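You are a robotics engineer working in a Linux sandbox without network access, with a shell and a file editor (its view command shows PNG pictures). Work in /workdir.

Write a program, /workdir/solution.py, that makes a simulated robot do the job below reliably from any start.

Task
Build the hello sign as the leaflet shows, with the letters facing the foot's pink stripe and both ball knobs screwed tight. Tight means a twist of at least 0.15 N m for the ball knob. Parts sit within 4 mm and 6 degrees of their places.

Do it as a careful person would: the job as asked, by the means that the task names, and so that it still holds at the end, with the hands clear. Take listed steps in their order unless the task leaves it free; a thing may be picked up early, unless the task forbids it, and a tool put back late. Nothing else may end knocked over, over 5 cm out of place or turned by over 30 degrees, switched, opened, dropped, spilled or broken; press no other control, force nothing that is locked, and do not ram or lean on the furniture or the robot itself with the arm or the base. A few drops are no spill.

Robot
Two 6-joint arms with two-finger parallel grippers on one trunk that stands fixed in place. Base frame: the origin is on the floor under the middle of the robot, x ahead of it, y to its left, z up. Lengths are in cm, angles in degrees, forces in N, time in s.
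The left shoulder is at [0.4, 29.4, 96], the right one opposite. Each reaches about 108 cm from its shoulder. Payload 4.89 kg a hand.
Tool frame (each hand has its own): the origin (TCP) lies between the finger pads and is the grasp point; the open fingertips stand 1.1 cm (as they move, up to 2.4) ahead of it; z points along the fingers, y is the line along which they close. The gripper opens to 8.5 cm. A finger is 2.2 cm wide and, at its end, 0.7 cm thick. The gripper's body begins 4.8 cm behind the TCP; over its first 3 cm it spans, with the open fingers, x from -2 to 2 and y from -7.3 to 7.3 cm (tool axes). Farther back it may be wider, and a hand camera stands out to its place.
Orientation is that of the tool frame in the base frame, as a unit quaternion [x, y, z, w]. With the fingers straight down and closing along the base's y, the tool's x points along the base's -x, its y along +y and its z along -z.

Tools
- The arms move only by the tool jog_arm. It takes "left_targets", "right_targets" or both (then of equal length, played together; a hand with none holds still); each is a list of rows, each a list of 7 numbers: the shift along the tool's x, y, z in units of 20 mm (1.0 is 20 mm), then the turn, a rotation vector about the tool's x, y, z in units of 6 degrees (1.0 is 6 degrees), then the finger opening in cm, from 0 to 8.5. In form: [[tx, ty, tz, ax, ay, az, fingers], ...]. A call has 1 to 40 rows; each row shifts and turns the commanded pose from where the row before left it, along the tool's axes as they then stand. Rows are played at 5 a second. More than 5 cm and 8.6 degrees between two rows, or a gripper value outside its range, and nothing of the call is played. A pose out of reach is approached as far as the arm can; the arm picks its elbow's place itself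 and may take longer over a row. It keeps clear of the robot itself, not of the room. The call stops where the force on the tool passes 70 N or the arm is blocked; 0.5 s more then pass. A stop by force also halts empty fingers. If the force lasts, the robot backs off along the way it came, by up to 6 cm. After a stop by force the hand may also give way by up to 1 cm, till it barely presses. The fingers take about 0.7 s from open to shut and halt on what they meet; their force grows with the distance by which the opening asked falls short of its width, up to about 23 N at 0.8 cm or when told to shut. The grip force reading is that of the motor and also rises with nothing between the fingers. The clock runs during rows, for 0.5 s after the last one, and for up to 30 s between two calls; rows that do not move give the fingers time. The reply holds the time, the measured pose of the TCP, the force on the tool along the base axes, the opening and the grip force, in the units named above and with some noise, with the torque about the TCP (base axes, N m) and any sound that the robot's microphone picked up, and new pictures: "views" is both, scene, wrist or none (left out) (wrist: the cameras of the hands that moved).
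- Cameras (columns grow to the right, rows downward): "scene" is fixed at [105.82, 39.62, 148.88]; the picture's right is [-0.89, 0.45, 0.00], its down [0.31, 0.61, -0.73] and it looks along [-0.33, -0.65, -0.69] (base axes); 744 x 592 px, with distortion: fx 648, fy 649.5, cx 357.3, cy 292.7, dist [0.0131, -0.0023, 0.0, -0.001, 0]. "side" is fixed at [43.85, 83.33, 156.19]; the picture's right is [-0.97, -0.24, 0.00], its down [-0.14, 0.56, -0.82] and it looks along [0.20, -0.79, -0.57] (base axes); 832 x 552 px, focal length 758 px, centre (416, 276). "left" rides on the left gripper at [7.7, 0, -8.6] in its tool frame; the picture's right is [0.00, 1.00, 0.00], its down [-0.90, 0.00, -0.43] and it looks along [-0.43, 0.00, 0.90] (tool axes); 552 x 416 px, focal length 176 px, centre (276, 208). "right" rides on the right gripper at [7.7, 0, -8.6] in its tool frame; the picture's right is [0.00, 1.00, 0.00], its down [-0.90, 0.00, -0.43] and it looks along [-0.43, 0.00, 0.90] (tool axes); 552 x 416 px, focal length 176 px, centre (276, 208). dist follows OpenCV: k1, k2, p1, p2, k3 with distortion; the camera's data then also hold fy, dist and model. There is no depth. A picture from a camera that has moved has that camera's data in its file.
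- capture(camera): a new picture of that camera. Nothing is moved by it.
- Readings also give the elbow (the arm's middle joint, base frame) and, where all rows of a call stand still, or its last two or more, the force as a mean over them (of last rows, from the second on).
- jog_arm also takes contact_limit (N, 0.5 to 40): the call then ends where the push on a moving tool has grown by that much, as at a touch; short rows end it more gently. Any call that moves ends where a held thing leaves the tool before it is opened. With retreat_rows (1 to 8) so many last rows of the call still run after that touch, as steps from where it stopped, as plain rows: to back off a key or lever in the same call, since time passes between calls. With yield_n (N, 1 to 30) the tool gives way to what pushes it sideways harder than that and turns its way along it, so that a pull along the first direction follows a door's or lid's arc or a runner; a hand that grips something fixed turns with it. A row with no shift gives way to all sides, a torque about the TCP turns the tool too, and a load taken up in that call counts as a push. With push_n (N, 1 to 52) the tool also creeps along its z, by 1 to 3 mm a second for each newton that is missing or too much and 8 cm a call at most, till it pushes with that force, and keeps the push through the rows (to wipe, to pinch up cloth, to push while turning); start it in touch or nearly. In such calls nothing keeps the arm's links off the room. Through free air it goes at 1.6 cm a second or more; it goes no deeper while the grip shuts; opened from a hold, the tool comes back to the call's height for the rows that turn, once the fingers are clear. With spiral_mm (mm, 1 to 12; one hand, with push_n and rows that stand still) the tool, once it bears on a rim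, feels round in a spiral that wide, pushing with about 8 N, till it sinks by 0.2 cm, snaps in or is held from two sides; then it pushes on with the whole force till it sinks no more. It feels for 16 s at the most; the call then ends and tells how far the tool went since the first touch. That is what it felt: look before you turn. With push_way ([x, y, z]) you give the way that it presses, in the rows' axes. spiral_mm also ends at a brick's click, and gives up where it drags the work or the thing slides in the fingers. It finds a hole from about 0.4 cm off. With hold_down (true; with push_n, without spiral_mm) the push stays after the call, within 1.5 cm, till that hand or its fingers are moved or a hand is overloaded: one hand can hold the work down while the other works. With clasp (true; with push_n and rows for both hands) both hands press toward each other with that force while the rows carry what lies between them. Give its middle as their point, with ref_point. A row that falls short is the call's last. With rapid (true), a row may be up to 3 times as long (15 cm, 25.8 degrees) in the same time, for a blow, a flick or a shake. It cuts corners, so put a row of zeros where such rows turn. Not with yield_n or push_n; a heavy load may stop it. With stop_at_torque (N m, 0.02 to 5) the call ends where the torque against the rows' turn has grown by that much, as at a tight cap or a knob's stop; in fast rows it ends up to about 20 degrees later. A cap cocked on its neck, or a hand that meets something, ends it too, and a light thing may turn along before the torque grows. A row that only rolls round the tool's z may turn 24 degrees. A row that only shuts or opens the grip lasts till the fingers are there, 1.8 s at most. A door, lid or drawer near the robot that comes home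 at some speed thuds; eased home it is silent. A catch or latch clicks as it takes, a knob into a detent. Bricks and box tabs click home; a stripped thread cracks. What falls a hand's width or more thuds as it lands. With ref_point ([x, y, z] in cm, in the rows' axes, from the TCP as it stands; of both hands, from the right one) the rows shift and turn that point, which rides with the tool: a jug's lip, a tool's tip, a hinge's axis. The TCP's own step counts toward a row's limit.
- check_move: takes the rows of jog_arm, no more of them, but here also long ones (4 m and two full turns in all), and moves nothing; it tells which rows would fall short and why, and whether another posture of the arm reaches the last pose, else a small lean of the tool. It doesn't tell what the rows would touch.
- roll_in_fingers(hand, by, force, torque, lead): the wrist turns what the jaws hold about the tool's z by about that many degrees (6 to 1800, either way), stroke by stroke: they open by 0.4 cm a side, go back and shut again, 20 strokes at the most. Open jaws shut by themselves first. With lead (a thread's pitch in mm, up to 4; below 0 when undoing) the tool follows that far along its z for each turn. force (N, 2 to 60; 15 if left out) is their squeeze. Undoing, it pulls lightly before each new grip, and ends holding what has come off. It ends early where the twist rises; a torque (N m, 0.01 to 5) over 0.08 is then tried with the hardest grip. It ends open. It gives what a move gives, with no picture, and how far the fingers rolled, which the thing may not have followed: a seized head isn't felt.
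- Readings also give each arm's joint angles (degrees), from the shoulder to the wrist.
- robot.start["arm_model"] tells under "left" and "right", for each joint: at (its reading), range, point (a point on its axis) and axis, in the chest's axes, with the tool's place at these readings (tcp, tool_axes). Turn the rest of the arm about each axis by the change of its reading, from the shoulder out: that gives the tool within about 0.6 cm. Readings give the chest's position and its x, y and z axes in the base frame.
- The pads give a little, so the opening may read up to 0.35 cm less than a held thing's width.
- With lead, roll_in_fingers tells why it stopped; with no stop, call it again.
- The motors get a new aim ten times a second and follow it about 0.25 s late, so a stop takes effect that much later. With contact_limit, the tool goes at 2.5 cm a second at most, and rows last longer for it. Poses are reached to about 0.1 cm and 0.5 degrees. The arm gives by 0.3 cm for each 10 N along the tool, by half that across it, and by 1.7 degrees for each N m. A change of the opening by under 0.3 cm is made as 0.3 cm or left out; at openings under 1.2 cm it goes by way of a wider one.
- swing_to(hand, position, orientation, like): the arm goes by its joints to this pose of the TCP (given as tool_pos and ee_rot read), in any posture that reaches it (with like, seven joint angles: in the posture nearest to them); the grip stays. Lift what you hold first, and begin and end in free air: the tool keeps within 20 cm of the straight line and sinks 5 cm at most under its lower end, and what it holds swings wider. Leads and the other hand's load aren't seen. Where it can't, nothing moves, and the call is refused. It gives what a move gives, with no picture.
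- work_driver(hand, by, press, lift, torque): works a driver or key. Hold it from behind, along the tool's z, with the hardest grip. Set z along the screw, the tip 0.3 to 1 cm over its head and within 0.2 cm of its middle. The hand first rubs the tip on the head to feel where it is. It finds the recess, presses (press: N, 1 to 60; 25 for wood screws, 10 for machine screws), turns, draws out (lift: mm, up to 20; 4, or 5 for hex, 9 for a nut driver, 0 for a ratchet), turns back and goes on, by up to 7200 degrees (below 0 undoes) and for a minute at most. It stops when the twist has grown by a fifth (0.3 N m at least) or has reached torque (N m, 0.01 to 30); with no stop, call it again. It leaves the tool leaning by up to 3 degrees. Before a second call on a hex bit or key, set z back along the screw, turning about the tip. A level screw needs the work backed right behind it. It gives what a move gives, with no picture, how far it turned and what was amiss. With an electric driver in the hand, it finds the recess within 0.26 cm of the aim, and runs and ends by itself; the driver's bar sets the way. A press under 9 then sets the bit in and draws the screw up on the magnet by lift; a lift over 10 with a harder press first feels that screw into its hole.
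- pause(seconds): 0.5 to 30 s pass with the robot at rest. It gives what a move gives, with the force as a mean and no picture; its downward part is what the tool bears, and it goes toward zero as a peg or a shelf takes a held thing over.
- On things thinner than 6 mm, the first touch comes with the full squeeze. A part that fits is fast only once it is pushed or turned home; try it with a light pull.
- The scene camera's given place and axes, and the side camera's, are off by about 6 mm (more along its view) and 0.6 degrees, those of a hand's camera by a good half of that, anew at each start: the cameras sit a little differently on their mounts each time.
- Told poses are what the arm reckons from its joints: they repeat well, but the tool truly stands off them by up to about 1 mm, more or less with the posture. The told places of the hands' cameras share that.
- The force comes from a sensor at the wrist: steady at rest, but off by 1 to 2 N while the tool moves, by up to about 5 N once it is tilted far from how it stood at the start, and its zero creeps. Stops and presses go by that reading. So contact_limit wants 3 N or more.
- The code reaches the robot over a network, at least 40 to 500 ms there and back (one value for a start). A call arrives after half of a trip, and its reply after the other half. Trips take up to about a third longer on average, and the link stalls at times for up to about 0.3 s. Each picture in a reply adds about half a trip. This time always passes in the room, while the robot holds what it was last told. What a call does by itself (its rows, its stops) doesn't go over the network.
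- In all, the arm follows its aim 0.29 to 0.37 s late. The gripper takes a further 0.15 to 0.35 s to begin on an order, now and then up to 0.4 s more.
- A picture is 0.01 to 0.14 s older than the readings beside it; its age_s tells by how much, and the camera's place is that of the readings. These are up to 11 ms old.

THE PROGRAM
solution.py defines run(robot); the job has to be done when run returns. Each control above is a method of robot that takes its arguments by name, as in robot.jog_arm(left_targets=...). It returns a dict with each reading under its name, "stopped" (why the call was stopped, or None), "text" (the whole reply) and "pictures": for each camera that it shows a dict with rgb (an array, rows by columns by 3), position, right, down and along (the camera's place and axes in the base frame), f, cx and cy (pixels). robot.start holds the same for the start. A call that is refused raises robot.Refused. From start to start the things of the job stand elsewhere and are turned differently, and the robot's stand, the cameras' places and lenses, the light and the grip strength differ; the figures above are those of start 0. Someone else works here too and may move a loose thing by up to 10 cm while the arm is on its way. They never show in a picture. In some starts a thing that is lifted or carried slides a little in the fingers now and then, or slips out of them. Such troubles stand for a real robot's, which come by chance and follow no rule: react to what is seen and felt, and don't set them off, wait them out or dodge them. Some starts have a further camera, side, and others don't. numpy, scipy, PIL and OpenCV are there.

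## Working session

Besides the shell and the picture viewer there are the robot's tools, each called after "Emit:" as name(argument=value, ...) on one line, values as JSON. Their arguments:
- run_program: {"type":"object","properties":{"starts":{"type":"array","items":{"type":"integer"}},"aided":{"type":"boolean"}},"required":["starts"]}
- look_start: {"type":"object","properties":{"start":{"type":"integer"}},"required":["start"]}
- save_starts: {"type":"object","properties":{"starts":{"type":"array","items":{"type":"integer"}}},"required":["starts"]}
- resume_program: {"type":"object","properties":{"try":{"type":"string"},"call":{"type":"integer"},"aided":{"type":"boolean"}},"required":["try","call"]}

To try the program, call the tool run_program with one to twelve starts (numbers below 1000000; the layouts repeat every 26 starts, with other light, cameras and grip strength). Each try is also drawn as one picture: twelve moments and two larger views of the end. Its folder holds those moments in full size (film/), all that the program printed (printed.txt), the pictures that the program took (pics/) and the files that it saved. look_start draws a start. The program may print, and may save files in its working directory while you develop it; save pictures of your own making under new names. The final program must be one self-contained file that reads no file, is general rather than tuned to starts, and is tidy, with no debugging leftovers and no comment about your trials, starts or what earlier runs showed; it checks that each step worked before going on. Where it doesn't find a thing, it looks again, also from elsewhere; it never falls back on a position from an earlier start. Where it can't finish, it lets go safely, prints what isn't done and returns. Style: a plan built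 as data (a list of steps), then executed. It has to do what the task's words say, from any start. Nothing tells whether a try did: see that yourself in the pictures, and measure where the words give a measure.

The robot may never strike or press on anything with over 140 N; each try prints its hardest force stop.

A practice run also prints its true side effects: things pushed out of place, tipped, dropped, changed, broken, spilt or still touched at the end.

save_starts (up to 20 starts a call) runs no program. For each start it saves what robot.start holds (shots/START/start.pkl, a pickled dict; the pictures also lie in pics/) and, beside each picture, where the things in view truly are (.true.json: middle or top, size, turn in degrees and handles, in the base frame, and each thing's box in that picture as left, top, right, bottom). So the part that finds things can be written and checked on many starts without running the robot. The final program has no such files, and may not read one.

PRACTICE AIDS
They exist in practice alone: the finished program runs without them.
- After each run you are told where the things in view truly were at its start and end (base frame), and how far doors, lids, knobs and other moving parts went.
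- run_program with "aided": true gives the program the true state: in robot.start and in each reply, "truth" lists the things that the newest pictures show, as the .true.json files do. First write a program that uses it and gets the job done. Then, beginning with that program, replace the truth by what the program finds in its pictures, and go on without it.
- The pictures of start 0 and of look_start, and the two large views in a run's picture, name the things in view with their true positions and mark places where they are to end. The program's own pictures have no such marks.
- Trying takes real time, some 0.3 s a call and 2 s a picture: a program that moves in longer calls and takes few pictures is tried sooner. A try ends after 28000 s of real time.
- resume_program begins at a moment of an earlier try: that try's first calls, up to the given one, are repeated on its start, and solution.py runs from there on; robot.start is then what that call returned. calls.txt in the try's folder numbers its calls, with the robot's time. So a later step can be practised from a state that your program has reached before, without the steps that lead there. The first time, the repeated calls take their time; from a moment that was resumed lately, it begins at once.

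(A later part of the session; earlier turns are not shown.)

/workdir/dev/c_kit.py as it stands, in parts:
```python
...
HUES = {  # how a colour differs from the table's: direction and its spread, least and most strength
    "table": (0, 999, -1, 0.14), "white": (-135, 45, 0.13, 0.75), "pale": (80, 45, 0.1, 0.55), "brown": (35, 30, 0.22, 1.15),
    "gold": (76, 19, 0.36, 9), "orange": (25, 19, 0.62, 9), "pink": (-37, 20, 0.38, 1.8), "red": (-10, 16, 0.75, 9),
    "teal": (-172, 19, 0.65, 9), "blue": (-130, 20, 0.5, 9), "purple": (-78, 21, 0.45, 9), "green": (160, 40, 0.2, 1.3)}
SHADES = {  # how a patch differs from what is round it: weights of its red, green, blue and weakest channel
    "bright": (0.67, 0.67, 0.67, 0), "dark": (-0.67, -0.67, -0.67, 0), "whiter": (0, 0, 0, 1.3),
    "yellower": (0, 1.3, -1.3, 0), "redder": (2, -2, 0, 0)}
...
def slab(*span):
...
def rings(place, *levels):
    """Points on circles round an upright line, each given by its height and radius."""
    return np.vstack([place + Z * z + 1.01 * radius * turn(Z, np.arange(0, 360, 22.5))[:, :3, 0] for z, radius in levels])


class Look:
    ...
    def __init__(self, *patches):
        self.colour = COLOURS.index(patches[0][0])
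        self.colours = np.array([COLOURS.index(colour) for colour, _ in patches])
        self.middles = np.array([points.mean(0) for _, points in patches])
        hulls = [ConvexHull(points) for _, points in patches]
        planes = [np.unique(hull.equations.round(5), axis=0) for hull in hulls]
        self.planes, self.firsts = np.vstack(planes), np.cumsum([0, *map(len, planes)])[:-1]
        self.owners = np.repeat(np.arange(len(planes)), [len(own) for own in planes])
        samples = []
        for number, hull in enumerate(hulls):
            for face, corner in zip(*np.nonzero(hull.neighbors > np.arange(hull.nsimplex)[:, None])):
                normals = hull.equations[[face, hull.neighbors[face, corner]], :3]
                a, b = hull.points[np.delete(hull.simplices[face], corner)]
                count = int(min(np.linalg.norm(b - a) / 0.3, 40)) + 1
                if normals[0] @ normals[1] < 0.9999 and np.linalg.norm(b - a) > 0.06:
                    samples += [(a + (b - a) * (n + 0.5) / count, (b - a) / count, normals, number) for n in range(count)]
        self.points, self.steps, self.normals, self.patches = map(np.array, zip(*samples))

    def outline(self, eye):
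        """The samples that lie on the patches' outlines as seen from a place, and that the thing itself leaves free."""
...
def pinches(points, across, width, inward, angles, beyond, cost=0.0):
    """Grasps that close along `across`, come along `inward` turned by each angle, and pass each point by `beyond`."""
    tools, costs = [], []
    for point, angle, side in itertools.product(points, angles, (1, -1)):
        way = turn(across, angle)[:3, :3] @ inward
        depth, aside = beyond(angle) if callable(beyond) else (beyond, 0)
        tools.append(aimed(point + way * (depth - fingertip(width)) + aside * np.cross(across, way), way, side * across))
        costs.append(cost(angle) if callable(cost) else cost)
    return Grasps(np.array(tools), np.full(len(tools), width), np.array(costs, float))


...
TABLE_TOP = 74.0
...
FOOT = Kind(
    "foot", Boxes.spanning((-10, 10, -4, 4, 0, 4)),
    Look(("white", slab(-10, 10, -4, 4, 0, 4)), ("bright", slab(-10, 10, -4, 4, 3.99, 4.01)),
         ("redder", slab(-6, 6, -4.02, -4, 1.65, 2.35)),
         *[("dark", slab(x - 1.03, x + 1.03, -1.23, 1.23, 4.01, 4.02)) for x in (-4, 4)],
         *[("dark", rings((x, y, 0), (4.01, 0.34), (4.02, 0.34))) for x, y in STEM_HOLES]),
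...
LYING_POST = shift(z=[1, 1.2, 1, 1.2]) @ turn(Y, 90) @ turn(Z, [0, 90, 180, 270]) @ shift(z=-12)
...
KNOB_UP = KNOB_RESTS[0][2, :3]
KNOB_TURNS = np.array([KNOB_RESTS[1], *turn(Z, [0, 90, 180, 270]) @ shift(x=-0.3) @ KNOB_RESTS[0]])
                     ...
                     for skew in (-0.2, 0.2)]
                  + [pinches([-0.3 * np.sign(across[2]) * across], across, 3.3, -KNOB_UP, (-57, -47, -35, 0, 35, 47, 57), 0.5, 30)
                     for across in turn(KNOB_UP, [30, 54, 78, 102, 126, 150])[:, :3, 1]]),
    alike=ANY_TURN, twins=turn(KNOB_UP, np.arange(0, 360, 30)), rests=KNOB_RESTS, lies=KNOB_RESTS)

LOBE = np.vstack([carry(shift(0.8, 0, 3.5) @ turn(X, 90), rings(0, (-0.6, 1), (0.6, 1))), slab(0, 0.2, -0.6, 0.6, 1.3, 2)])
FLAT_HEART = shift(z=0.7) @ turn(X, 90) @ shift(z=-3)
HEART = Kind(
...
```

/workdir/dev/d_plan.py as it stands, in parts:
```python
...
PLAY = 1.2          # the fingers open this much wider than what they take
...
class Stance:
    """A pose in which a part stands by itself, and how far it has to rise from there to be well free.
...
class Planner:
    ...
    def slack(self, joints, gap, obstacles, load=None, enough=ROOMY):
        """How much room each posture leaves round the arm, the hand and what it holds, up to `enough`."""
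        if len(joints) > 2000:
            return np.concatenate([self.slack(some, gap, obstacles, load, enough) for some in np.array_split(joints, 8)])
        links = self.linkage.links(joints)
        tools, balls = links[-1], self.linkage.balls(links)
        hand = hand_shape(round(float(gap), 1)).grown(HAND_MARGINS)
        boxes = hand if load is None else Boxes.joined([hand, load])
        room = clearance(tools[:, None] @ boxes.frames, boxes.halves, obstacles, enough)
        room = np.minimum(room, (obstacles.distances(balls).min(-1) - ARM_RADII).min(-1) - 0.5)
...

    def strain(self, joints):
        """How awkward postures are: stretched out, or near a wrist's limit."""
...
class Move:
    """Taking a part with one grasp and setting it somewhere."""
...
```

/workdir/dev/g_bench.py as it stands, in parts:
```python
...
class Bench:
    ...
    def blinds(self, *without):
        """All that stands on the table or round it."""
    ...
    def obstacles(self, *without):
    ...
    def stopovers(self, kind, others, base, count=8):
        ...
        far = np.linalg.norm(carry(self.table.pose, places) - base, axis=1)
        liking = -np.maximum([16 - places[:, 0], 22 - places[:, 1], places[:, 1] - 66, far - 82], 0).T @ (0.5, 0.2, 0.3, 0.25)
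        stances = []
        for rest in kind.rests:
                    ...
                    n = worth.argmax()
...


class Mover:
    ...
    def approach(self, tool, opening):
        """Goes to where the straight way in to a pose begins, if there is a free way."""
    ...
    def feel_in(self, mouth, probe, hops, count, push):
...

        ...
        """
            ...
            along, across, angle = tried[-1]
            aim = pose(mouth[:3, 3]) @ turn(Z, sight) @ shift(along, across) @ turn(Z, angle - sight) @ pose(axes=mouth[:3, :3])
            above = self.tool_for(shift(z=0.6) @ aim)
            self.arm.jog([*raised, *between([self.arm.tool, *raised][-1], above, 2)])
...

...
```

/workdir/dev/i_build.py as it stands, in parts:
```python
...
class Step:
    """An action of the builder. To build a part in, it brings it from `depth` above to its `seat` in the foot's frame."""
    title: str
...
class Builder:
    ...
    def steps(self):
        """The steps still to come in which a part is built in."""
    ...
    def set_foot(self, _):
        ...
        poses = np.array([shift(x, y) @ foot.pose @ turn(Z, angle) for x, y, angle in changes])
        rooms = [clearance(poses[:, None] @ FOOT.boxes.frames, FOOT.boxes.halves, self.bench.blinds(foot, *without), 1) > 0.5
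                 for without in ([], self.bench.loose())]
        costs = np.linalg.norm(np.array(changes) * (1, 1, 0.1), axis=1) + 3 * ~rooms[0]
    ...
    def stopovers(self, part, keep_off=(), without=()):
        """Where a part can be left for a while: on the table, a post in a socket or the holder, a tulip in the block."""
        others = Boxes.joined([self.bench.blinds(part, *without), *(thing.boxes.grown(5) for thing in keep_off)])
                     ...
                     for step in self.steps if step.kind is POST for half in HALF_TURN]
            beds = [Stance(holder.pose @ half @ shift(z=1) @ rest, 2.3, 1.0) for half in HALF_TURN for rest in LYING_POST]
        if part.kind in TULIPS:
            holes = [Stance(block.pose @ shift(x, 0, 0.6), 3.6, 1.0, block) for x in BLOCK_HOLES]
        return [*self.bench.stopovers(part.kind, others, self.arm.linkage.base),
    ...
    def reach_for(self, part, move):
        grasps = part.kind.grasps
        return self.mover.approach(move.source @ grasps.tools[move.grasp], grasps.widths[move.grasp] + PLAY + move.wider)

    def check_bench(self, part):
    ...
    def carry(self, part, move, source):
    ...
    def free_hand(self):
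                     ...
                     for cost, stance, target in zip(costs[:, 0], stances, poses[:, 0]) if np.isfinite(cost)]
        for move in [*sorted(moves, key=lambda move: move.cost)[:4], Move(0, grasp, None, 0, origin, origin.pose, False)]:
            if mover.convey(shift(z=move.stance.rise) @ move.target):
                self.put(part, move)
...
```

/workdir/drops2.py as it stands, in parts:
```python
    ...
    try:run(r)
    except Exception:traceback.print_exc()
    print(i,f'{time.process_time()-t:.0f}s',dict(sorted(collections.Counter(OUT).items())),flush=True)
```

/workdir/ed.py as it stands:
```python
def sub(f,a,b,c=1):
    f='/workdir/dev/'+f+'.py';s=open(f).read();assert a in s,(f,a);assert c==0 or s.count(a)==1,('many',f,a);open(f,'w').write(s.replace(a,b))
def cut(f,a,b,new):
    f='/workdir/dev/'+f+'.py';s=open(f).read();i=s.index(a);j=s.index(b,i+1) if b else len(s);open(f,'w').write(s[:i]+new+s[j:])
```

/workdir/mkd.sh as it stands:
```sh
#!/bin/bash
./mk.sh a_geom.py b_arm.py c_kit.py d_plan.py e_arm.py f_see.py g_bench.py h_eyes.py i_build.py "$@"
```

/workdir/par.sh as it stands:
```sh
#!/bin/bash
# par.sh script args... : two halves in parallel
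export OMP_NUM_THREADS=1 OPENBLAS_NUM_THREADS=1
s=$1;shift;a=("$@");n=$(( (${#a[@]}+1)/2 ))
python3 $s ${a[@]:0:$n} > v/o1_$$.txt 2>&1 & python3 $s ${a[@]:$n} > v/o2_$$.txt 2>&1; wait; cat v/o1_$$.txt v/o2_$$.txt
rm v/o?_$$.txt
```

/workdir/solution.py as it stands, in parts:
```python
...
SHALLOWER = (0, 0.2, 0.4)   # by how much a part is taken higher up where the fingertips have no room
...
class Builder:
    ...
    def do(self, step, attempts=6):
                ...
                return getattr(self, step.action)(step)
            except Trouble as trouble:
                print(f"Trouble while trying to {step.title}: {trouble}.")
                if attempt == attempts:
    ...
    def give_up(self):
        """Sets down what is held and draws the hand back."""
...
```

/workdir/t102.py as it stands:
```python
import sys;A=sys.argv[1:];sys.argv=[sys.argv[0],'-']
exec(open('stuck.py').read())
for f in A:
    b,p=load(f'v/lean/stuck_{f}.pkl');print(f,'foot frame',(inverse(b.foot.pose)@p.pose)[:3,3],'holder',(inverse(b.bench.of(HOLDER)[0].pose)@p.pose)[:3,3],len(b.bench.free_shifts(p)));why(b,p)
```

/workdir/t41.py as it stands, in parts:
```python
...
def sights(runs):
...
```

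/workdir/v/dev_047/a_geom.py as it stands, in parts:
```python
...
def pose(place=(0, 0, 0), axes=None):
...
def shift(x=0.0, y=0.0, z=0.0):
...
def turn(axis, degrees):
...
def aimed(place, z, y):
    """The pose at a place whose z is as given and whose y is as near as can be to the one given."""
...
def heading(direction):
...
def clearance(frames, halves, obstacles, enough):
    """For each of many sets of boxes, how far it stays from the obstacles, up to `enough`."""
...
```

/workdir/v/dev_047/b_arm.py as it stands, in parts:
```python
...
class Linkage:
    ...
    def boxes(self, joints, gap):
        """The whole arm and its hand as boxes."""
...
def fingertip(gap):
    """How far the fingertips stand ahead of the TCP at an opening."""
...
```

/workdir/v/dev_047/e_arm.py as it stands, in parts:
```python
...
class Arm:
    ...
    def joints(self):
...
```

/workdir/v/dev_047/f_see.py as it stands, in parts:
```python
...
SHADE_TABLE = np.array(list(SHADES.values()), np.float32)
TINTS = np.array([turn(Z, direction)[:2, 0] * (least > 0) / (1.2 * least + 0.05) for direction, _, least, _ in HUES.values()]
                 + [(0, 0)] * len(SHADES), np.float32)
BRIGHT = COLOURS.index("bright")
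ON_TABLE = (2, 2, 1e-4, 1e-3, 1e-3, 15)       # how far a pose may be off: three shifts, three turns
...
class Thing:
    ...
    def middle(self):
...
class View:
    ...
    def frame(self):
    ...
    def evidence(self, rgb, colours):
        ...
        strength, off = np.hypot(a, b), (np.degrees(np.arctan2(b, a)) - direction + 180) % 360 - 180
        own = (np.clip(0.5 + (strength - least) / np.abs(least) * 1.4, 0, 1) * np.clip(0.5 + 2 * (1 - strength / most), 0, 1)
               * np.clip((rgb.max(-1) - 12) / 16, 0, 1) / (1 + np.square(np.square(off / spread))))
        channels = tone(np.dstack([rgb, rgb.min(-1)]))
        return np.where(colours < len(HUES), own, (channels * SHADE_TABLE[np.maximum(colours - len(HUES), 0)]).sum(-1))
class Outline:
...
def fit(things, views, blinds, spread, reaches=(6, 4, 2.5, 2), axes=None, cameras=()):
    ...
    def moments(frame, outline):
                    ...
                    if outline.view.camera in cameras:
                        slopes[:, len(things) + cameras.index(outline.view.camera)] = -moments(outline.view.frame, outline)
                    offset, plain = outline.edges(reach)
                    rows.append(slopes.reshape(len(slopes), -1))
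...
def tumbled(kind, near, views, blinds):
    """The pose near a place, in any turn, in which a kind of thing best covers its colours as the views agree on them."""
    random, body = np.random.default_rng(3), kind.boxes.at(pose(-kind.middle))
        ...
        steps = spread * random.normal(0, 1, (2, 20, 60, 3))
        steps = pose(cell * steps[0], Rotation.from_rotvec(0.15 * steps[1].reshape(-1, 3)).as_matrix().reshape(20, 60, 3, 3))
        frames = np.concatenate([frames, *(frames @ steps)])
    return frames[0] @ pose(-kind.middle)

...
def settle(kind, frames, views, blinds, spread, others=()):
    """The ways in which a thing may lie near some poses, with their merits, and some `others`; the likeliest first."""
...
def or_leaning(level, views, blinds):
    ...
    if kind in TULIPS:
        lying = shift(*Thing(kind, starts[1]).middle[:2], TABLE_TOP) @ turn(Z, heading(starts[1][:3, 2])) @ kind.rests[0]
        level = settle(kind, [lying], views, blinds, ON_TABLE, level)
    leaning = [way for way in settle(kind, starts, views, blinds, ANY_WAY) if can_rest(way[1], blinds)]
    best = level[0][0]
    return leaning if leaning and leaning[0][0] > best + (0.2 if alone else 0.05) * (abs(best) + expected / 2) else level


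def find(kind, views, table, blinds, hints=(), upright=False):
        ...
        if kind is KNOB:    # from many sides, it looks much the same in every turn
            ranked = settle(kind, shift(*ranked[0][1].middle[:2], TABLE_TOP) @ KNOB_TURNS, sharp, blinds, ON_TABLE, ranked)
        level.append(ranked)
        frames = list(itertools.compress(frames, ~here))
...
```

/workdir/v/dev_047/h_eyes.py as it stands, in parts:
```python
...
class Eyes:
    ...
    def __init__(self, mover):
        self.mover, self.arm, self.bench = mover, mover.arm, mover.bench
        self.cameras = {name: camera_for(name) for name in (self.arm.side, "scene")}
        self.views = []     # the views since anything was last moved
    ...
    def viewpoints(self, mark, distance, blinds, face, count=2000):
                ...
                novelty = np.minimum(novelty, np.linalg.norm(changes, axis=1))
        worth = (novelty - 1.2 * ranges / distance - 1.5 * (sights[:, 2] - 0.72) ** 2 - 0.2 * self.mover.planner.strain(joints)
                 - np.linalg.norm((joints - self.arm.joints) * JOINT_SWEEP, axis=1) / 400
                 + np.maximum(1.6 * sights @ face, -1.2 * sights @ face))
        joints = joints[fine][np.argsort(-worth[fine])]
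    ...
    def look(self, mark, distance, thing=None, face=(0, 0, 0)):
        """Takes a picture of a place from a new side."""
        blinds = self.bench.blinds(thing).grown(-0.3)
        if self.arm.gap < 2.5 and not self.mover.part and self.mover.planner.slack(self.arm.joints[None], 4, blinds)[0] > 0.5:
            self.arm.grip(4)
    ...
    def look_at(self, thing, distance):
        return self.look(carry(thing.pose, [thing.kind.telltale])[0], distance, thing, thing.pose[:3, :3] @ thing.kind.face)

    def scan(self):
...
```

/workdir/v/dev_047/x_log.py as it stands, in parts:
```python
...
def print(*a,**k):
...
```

```bash
cd /workdir && python3 - <<'EOF'
from ed import *
sub('c_kit','''    "table": (0, 999, -1, 0.14), "white": (-135, 45, 0.13, 0.75), "pale": (80, 45, 0.1, 0.55), "brown": (35, 30, 0.22, 1.15),
    "gold": (76, 19, 0.36, 9), "orange": (25, 19, 0.62, 9), "pink": (-37, 20, 0.38, 1.8), "red": (-10, 16, 0.75, 9),
    "teal": (-172, 19, 0.65, 9), "blue": (-130, 20, 0.5, 9), "purple": (-78, 21, 0.45, 9), "green": (160, 40, 0.2, 1.3)}
''','''    "table": (0, 999, -1, 0.14), "white": (-135, 45, 0.13, 0.75), "pale": (80, 45, 0.1, 0.55),
    "brown": (35, 30, 0.22, 1.15), "gold": (76, 19, 0.36, 9), "orange": (25, 19, 0.62, 9),
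    "pink": (-37, 20, 0.38, 1.8), "red": (-10, 16, 0.75, 9), "teal": (-172, 19, 0.65, 9),
    "blue": (-130, 20, 0.5, 9), "purple": (-78, 21, 0.45, 9), "green": (160, 40, 0.2, 1.3)}
''')
sub('c_kit','''    return np.vstack([place + Z * z + 1.01 * radius * turn(Z, np.arange(0, 360, 22.5))[:, :3, 0] for z, radius in levels])
''','''    circle = 1.01 * turn(Z, np.arange(0, 360, 22.5))[:, :3, 0]
    return np.vstack([place + Z * z + radius * circle for z, radius in levels])
''')
sub('c_kit','''                    samples += [(a + (b - a) * (n + 0.5) / count, (b - a) / count, normals, number) for n in range(count)]
''','''                    step = (b - a) / count
                    samples += [(a + step * (n + 0.5), step, normals, number) for n in range(count)]
''')
sub('c_kit','''        tools.append(aimed(point + way * (depth - fingertip(width)) + aside * np.cross(across, way), way, side * across))
''','''        place = point + way * (depth - fingertip(width)) + aside * np.cross(across, way)
        tools.append(aimed(place, way, side * across))
''')
sub('c_kit','''across, 3.3, -KNOB_UP, (-57, -47, -35, 0, 35, 47, 57), 0.5, 30)
''','''across, 3.3, -KNOB_UP,
                             (-57, -47, -35, 0, 35, 47, 57), 0.5, 30)
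''')
sub('c_kit','''rings(0, (-0.6, 1), (0.6, 1))), slab(0, 0.2''','''rings(0, (-0.6, 1), (0.6, 1))),
                  slab(0, 0.2''')
sub('d_plan','''            return np.concatenate([self.slack(some, gap, obstacles, load, enough) for some in np.array_split(joints, 8)])
''','''            return np.hstack([self.slack(some, gap, obstacles, load, enough) for some in np.array_split(joints, 8)])
''')
sub('f_see','''TINTS = np.array([turn(Z, direction)[:2, 0] * (least > 0) / (1.2 * least + 0.05) for direction, _, least, _ in HUES.values()]
                 + [(0, 0)] * len(SHADES), np.float32)
''','''TINTS = np.array([turn(Z, direction)[:2, 0] * (least > 0) / (1.2 * least + 0.05)
                  for direction, _, least, _ in HUES.values()] + [(0, 0)] * len(SHADES), np.float32)
''')
sub('f_see','''        own = (np.clip(0.5 + (strength - least) / np.abs(least) * 1.4, 0, 1) * np.clip(0.5 + 2 * (1 - strength / most), 0, 1)
               * np.clip(''','''        own = (np.clip(0.5 + (strength - least) / np.abs(least) * 1.4, 0, 1)
               * np.clip(0.5 + 2 * (1 - strength / most), 0, 1)
               * np.clip(''')
sub('f_see','''                        slopes[:, len(things) + cameras.index(outline.view.camera)] = -moments(outline.view.frame, outline)
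''','''                        column = len(things) + cameras.index(outline.view.camera)
                        slopes[:, column] = -moments(outline.view.frame, outline)
''')
sub('f_see','''    """The pose near a place, in any turn, in which a kind of thing best covers its colours as the views agree on them."""''','''    """The pose near a place, in any turn, in which a kind of thing best covers its colours in the views."""''')
sub('f_see','''        steps = pose(cell * steps[0], Rotation.from_rotvec(0.15 * steps[1].reshape(-1, 3)).as_matrix().reshape(20, 60, 3, 3))
        frames = np.concatenate([frames, *(frames @ steps)])
''','''        sways = Rotation.from_rotvec(0.15 * steps[1].reshape(-1, 3)).as_matrix().reshape(20, 60, 3, 3)
        frames = np.concatenate([frames, *(frames @ pose(cell * steps[0], sways))])
''')
sub('f_see','''        lying = shift(*Thing(kind, starts[1]).middle[:2], TABLE_TOP) @ turn(Z, heading(starts[1][:3, 2])) @ kind.rests[0]
        level = settle(kind, [lying], views, blinds, ON_TABLE, level)
''','''        under = shift(*Thing(kind, starts[1]).middle[:2], TABLE_TOP) @ turn(Z, heading(starts[1][:3, 2]))
        level = settle(kind, [under @ kind.rests[0]], views, blinds, ON_TABLE, level)
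''')
sub('f_see','''    return leaning if leaning and leaning[0][0] > best + (0.2 if alone else 0.05) * (abs(best) + expected / 2) else level
''','''    clearly = best + (0.2 if alone else 0.05) * (abs(best) + expected / 2)
    return leaning if leaning and leaning[0][0] > clearly else level
''')
sub('f_see','''            ranked = settle(kind, shift(*ranked[0][1].middle[:2], TABLE_TOP) @ KNOB_TURNS, sharp, blinds, ON_TABLE, ranked)
''','''            turned = shift(*ranked[0][1].middle[:2], TABLE_TOP) @ KNOB_TURNS
            ranked = settle(kind, turned, sharp, blinds, ON_TABLE, ranked)
''')
sub('g_bench','''        liking = -np.maximum([16 - places[:, 0], 22 - places[:, 1], places[:, 1] - 66, far - 82], 0).T @ (0.5, 0.2, 0.3, 0.25)
''','''        outlying = np.maximum([16 - places[:, 0], 22 - places[:, 1], places[:, 1] - 66, far - 82], 0)
        liking = -outlying.T @ (0.5, 0.2, 0.3, 0.25)
''')
sub('g_bench','''            aim = pose(mouth[:3, 3]) @ turn(Z, sight) @ shift(along, across) @ turn(Z, angle - sight) @ pose(axes=mouth[:3, :3])
''','''            aim = (pose(mouth[:3, 3]) @ turn(Z, sight) @ shift(along, across) @ turn(Z, angle - sight)
                   @ pose(axes=mouth[:3, :3]))
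''')
sub('h_eyes','''(sights[:, 2] - 0.72) ** 2 - 0.2 * self.mover.planner.strain(joints)
''','''(sights[:, 2] - 0.72) ** 2
                 - 0.2 * self.planner.strain(joints)
''')
sub('h_eyes','''        self.mover, self.arm, self.bench = mover, mover.arm, mover.bench
''','''        self.mover, self.arm, self.bench, self.planner = mover, mover.arm, mover.bench, mover.planner
''')
sub('h_eyes','''        return joints[self.mover.planner.slack(joints, self.arm.gap, self.bench.obstacles(), enough=2.5) > 2.4] \\
            if len(joints) else joints
''','''        if not len(joints):
            return joints
        return joints[self.planner.slack(joints, self.arm.gap, self.bench.obstacles(), enough=2.5) > 2.4]
''')
sub('h_eyes','''self.mover.planner.slack(self.arm.joints[None], 4, blinds)''','''self.planner.slack(self.arm.joints[None], 4, blinds)''')
sub('h_eyes','''        return self.look(carry(thing.pose, [thing.kind.telltale])[0], distance, thing, thing.pose[:3, :3] @ thing.kind.face)
''','''        mark = carry(thing.pose, [thing.kind.telltale])[0]
        return self.look(mark, distance, thing, thing.pose[:3, :3] @ thing.kind.face)
''')
sub('i_build','''    """An action of the builder. To build a part in, it brings it from `depth` above to its `seat` in the foot's frame."""''','''    """An action of the builder. A part to be built in comes down by `depth` to its `seat` in the foot's frame."""''')
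sub('i_build','''        rooms = [clearance(poses[:, None] @ FOOT.boxes.frames, FOOT.boxes.halves, self.bench.blinds(foot, *without), 1) > 0.5
''','''        frames = poses[:, None] @ FOOT.boxes.frames
        rooms = [clearance(frames, FOOT.boxes.halves, self.bench.blinds(foot, *without), 1) > 0.5
''')
sub('i_build','''        """Where a part can be left for a while: on the table, a post in a socket or the holder, a tulip in the block."""''','''        """Where a part can wait: on the table, a post in a socket or in the holder, a tulip in the block."""''')
sub('i_build','''            beds = [Stance(holder.pose @ half @ shift(z=1) @ rest, 2.3, 1.0) for half in HALF_TURN for rest in LYING_POST]
''','''            beds = [Stance(holder.pose @ half @ shift(z=1) @ rest, 2.3, 1.0)
                    for half in HALF_TURN for rest in LYING_POST]
''')
sub('i_build','''        return self.mover.approach(move.source @ grasps.tools[move.grasp], grasps.widths[move.grasp] + PLAY + move.wider)
''','''        opening = grasps.widths[move.grasp] + PLAY + move.wider
        return self.mover.approach(move.source @ grasps.tools[move.grasp], opening)
''')
sub('i_build','''        for move in [*sorted(moves, key=lambda move: move.cost)[:4], Move(0, grasp, None, 0, origin, origin.pose, False)]:
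''','''        back = Move(0, grasp, None, 0, origin, origin.pose, False)
        for move in [*sorted(moves, key=lambda move: move.cost)[:4], back]:
''')
EOF
./mkd.sh; awk 'length>120{print FILENAME":"FNR": "$0}' dev/[a-i]_*.py; cat dev/b_arm.py | sed -n 1,110p; time ./par.sh mock.py 18 19 20 21 22 23 24 25
```

```text
# ---------------------------------------------------------------- the robot's build

UPPER_ARM, FOREARM, WRIST_ASIDE, WRIST_ON, HAND_LENGTH = 42.5, 39.2, 13.4, 10.0, 24.2
JOINT_LOW = np.array([-165, -90, 11, -60, 18, -173.5])
JOINT_HIGH = np.array([165, 105, 158, 268, 162, 173.5])
JOINT_SWEEP = np.radians([85, 85, 55, 30, 27, 12])
TOOL_AT_ZERO = pose(axes=[[-1, 0, 0], [0, 0, 1], [0, 1, 0]])
CAMERA_IN_TOOL = aimed((7.7, 0, -8.6), (-0.43, 0, 0.903), (-0.903, 0, -0.43))
WIDEST = 8.5
ARM_BALLS = [np.array(balls, float) for balls in (
    [(0, 13.8, z, 7.5) for z in (-27, -18, -9, 0)] + [(0, 7, 0, 7.0), (0, 0.7, 0, 7.0)],
    [(0, 0.7, z, 6.8) for z in (-31, -25, -19, -14, -9, -4.5, 0)] + [(0, 8, 0, 4.7)],
    [(x, 0, 0, 4.7) for x in (-12, -8, -4)],
    [(0, 0, z, 4.5) for z in (-26.3, -22, -18, -15)])]
ARM_RADII = np.concatenate(ARM_BALLS)[:, 3]
FOREARM_BALLS = slice(0, 14)
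HAND_MARGINS = np.array([0.1] * 2 + [0.15] * 2 + [0.3] * 9)[:, None]


class Linkage:
    """One arm's kinematics, elbow up and wrist outward. The left arm is the right one's mirror image."""

    def __init__(self, side, start):
        self.side = side
        self.base = np.add(start["chest position"], start["arm_model"][side]["point"][0])
        hand = 1 if side == "right" else -1
        self.mirror = pose(self.base, np.diag([1, hand, 1]))
        self.unmirror = np.diag([1.0, hand, 1, 1])

    def links(self, joints):
        """The frames of the turret, the elbow, the forearm's end and the wrist, and the tool's pose."""
        q = np.moveaxis(np.asarray(joints, float), -1, 0)
        turret = self.mirror @ turn(Z, q[0])
        elbow = turret @ turn(Y, q[1]) @ shift(z=UPPER_ARM)
        end = elbow @ turn(Y, q[2]) @ shift(z=FOREARM)
        wrist = end @ turn(Y, -q[3]) @ shift(WRIST_ON, WRIST_ASIDE)
        tool = wrist @ turn(X, -q[4]) @ turn(Y, q[5]) @ TOOL_AT_ZERO @ shift(z=HAND_LENGTH) @ self.unmirror
        return turret, elbow, end, wrist, tool

    def tool(self, joints):
        return self.links(joints)[-1]

    def solve(self, tools):
        """Joint angles for tool poses, and whether each pose is within reach."""
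        local = inverse(self.mirror) @ tools @ self.unmirror
        wrist = local[..., :3, 3] - HAND_LENGTH * local[..., :3, 2]
        out = np.sqrt(np.maximum(wrist[..., 0] ** 2 + wrist[..., 1] ** 2 - WRIST_ASIDE ** 2, 1e-9))
        swing = np.arctan2(wrist[..., 1], wrist[..., 0]) - np.arctan2(WRIST_ASIDE, out)
        m = turn(Z, -np.degrees(swing)) @ local @ inverse(TOOL_AT_ZERO)
        pitch = np.arctan2(-m[..., 0, 1], -m[..., 2, 1])
        bend = np.arccos(np.clip(m[..., 1, 1], -1, 1))
        roll = np.arctan2(-m[..., 1, 0], m[..., 1, 2])
        far, high = out - WRIST_ON * np.cos(pitch), wrist[..., 2] + WRIST_ON * np.sin(pitch)
        cosine = (far ** 2 + high ** 2 - UPPER_ARM ** 2 - FOREARM ** 2) / (2 * UPPER_ARM * FOREARM)
        elbow = np.arccos(np.clip(cosine, -1, 1))
        shoulder = np.arctan2(far, high) - np.arctan2(FOREARM * np.sin(elbow), UPPER_ARM + FOREARM * np.cos(elbow))
        joints = np.degrees(np.stack([swing, shoulder, elbow, shoulder + elbow - pitch, bend, roll], -1))
        joints[..., 3] = (joints[..., 3] + 76) % 360 - 76
        return joints, ((joints >= JOINT_LOW) & (joints <= JOINT_HIGH)).all(-1)

    def balls(self, links):
        """The middles of the balls that stand for the arm."""
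        return np.concatenate([carry(frame, balls[:, :3]) for frame, balls in zip(links[1:], ARM_BALLS)], -2)

    def boxes(self, joints, gap):
        """The whole arm and its hand as boxes."""
        links = self.links(joints)
        turret, elbow = links[0][:3, 3], links[1][:3, 3]
        upper_arm = np.linspace(turret, elbow, 6) + 13.8 * links[0][:3, 1]
        middles, radii = np.vstack([self.balls(links), upper_arm]), np.r_[ARM_RADII, [6.5] * 6]
        return Boxes.joined([Boxes(pose(middles), np.outer(radii, [0.9] * 3)),
                             hand_shape(round(float(gap), 1)).grown(0.1).at(links[-1])])


def fingertip(gap):
    """How far the fingertips stand ahead of the TCP at an opening."""
    return np.sqrt(5.7 ** 2 - (np.asarray(gap) / 2 - 0.55) ** 2) - 3.27


@functools.lru_cache(None)
def hand_shape(gap):
    """The hand as boxes in the tool frame; the pads come first."""
    tip, inner = float(fingertip(gap)), gap / 2
    spans = [(1.1, 0.7, 3.75, 0.0), (0.8, 1.25, 4.2, 0.7), (1.4, 3.1, 5.4, 3.8)]
    fingers = Boxes.spanning(*[(-x, x, side * inner, side * (inner + y), tip - back, tip - front)
                               for x, y, back, front in spans for side in (-1, 1)])
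    ends = np.array([(0, inner + 2.5, tip - 5), (0, min(5.9 + 0.15 * gap, 6.6), -6.2 - 0.29 * gap)])
    ends = np.array([ends * (1, -1, 1), ends])
    along = ends[:, 1] - ends[:, 0]
    levers = Boxes(aimed(ends.mean(1), along, X), np.tile([0.6, 1.4, np.linalg.norm(along[0]) / 2 + 0.5], (2, 1)))
    body = Boxes.spanning((-1.95, 1.95, -inner - 1.6, inner + 1.6, -6.5, tip - 4.1), (-2, 2, -6.4, 6.4, -9.7, -6.0),
                          (-3.75, 3.75, -3.9, 3.9, -14, -7.9), (-5.6, -3, -1.8, 1.8, -12, -8),
                          (3.7, 9.9, -1.3, 1.3, -12.4, -8.1))
    return Boxes.joined([fingers, levers, body])
18 54s calls 364 rows 2410 pics 95 post post~ post O~ O L L E H rail knob~ knob~ knob knob~ knob heart yellow red purple 
19 47s calls 409 rows 2646 pics 103 post~ post post~ post O~ O L L E H rail~ rail knob~ knob~ knob knob~ knob red^ heart yellow red purple 
20 31s calls 402 rows 2681 pics 101 post~ post post~ post O L L~ L E H~ H rail knob~ knob knob~ knob red^ heart yellow red purple 
21 58s calls 384 rows 2437 pics 101 post post~ post O L L E H rail knob~ knob~ knob knob~ knob~ knob heart~ heart yellow red purple 
22 62s calls 392 rows 2607 pics 107 post post~ post O L L E H rail~ rail DRAG knob~ knob~ knob knob~ knob~ knob heart~ heart yellow red purple 
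23 49s calls 437 rows 2707 pics 107 E^ post~ post post~ post O L L~ L E H rail knob~ knob knob~ knob~ knob red^ heart yellow red purple 
24 43s calls 421 rows 2780 pics 107 DRAG H^ post~ post~ post DRAG post~ post O L L E H rail knob~ knob knob~ knob red^ heart yellow red purple 
25 41s calls 401 rows 2644 pics 103 L^ DRAG rail^ post~ post post~ post O L L E H rail knob~ knob knob~ knob red^ heart yellow red purple 
real	3m18.969s
user	6m6.251s
sys	0m20.217s
```

```bash
cd /workdir && ./mkd.sh && wc -l solution.py && tail -32 solution.py && grep -n "pickle\|open(\|truth" solution.py
cp -r dev v/dev_049
```

```text
2307 solution.py
        held = Grasps(inverse(mover.hold)[None], part.kind.grasps.widths[[grasp]], np.zeros(1))
        stances = [stance for stance in self.stopovers(part)
                   if np.linalg.norm(stance.pose[:2, 3] - here) > (1.5 if stance.host else 6)]
        moves = []
        if stances:
            costs, poses, _ = self.planner.prices(part.kind, stances, obstacles, grasps=held)
            moves = [Move(cost + 5 * bool(stance.host), grasp, None, 0, stance, target, False)
                     for cost, stance, target in zip(costs[:, 0], stances, poses[:, 0]) if np.isfinite(cost)]
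        back = Move(0, grasp, None, 0, origin, origin.pose, False)
        for move in [*sorted(moves, key=lambda move: move.cost)[:4], back]:
            if mover.convey(shift(z=move.stance.rise) @ move.target):
                self.put(part, move)
                part.sure = False
                return
        raise Trouble(f"there is no place for the {part.kind.name}")

    def give_up(self):
        """Sets down what is held and draws the hand back."""
        for action in (self.free_hand, self.mover.let_go, self.withdraw):
            with contextlib.suppress(Trouble):
                action()


def run(robot):
    builder = Builder(robot, make_plan())
    try:
        while builder.todo:
            builder.do(builder.todo[0])
            builder.todo.pop(0)
    except Trouble:
        builder.give_up()
        print("Not done:", "; ".join(step.title for step in builder.todo))
```

```bash
cd /workdir && python3 - <<'EOF'
from ed import *
sub('i_build','''            except Trouble as trouble:
                print(f"Trouble while''','''            except Exception as trouble:
                print(f"Trouble while''')
sub('i_build','''            with contextlib.suppress(Trouble):
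                action()
''','''            with contextlib.suppress(Exception):
                action()
''')
sub('i_build','''    except Trouble:
        builder.give_up()''','''    except Exception:
        builder.give_up()''')
EOF
./mkd.sh && python3 -c "import solution" && md5sum solution.py && cp solution.py v/final_A.py
```

```text
5c1cd0e7a341fd8d7cab57a85cb3ef28  solution.py
```

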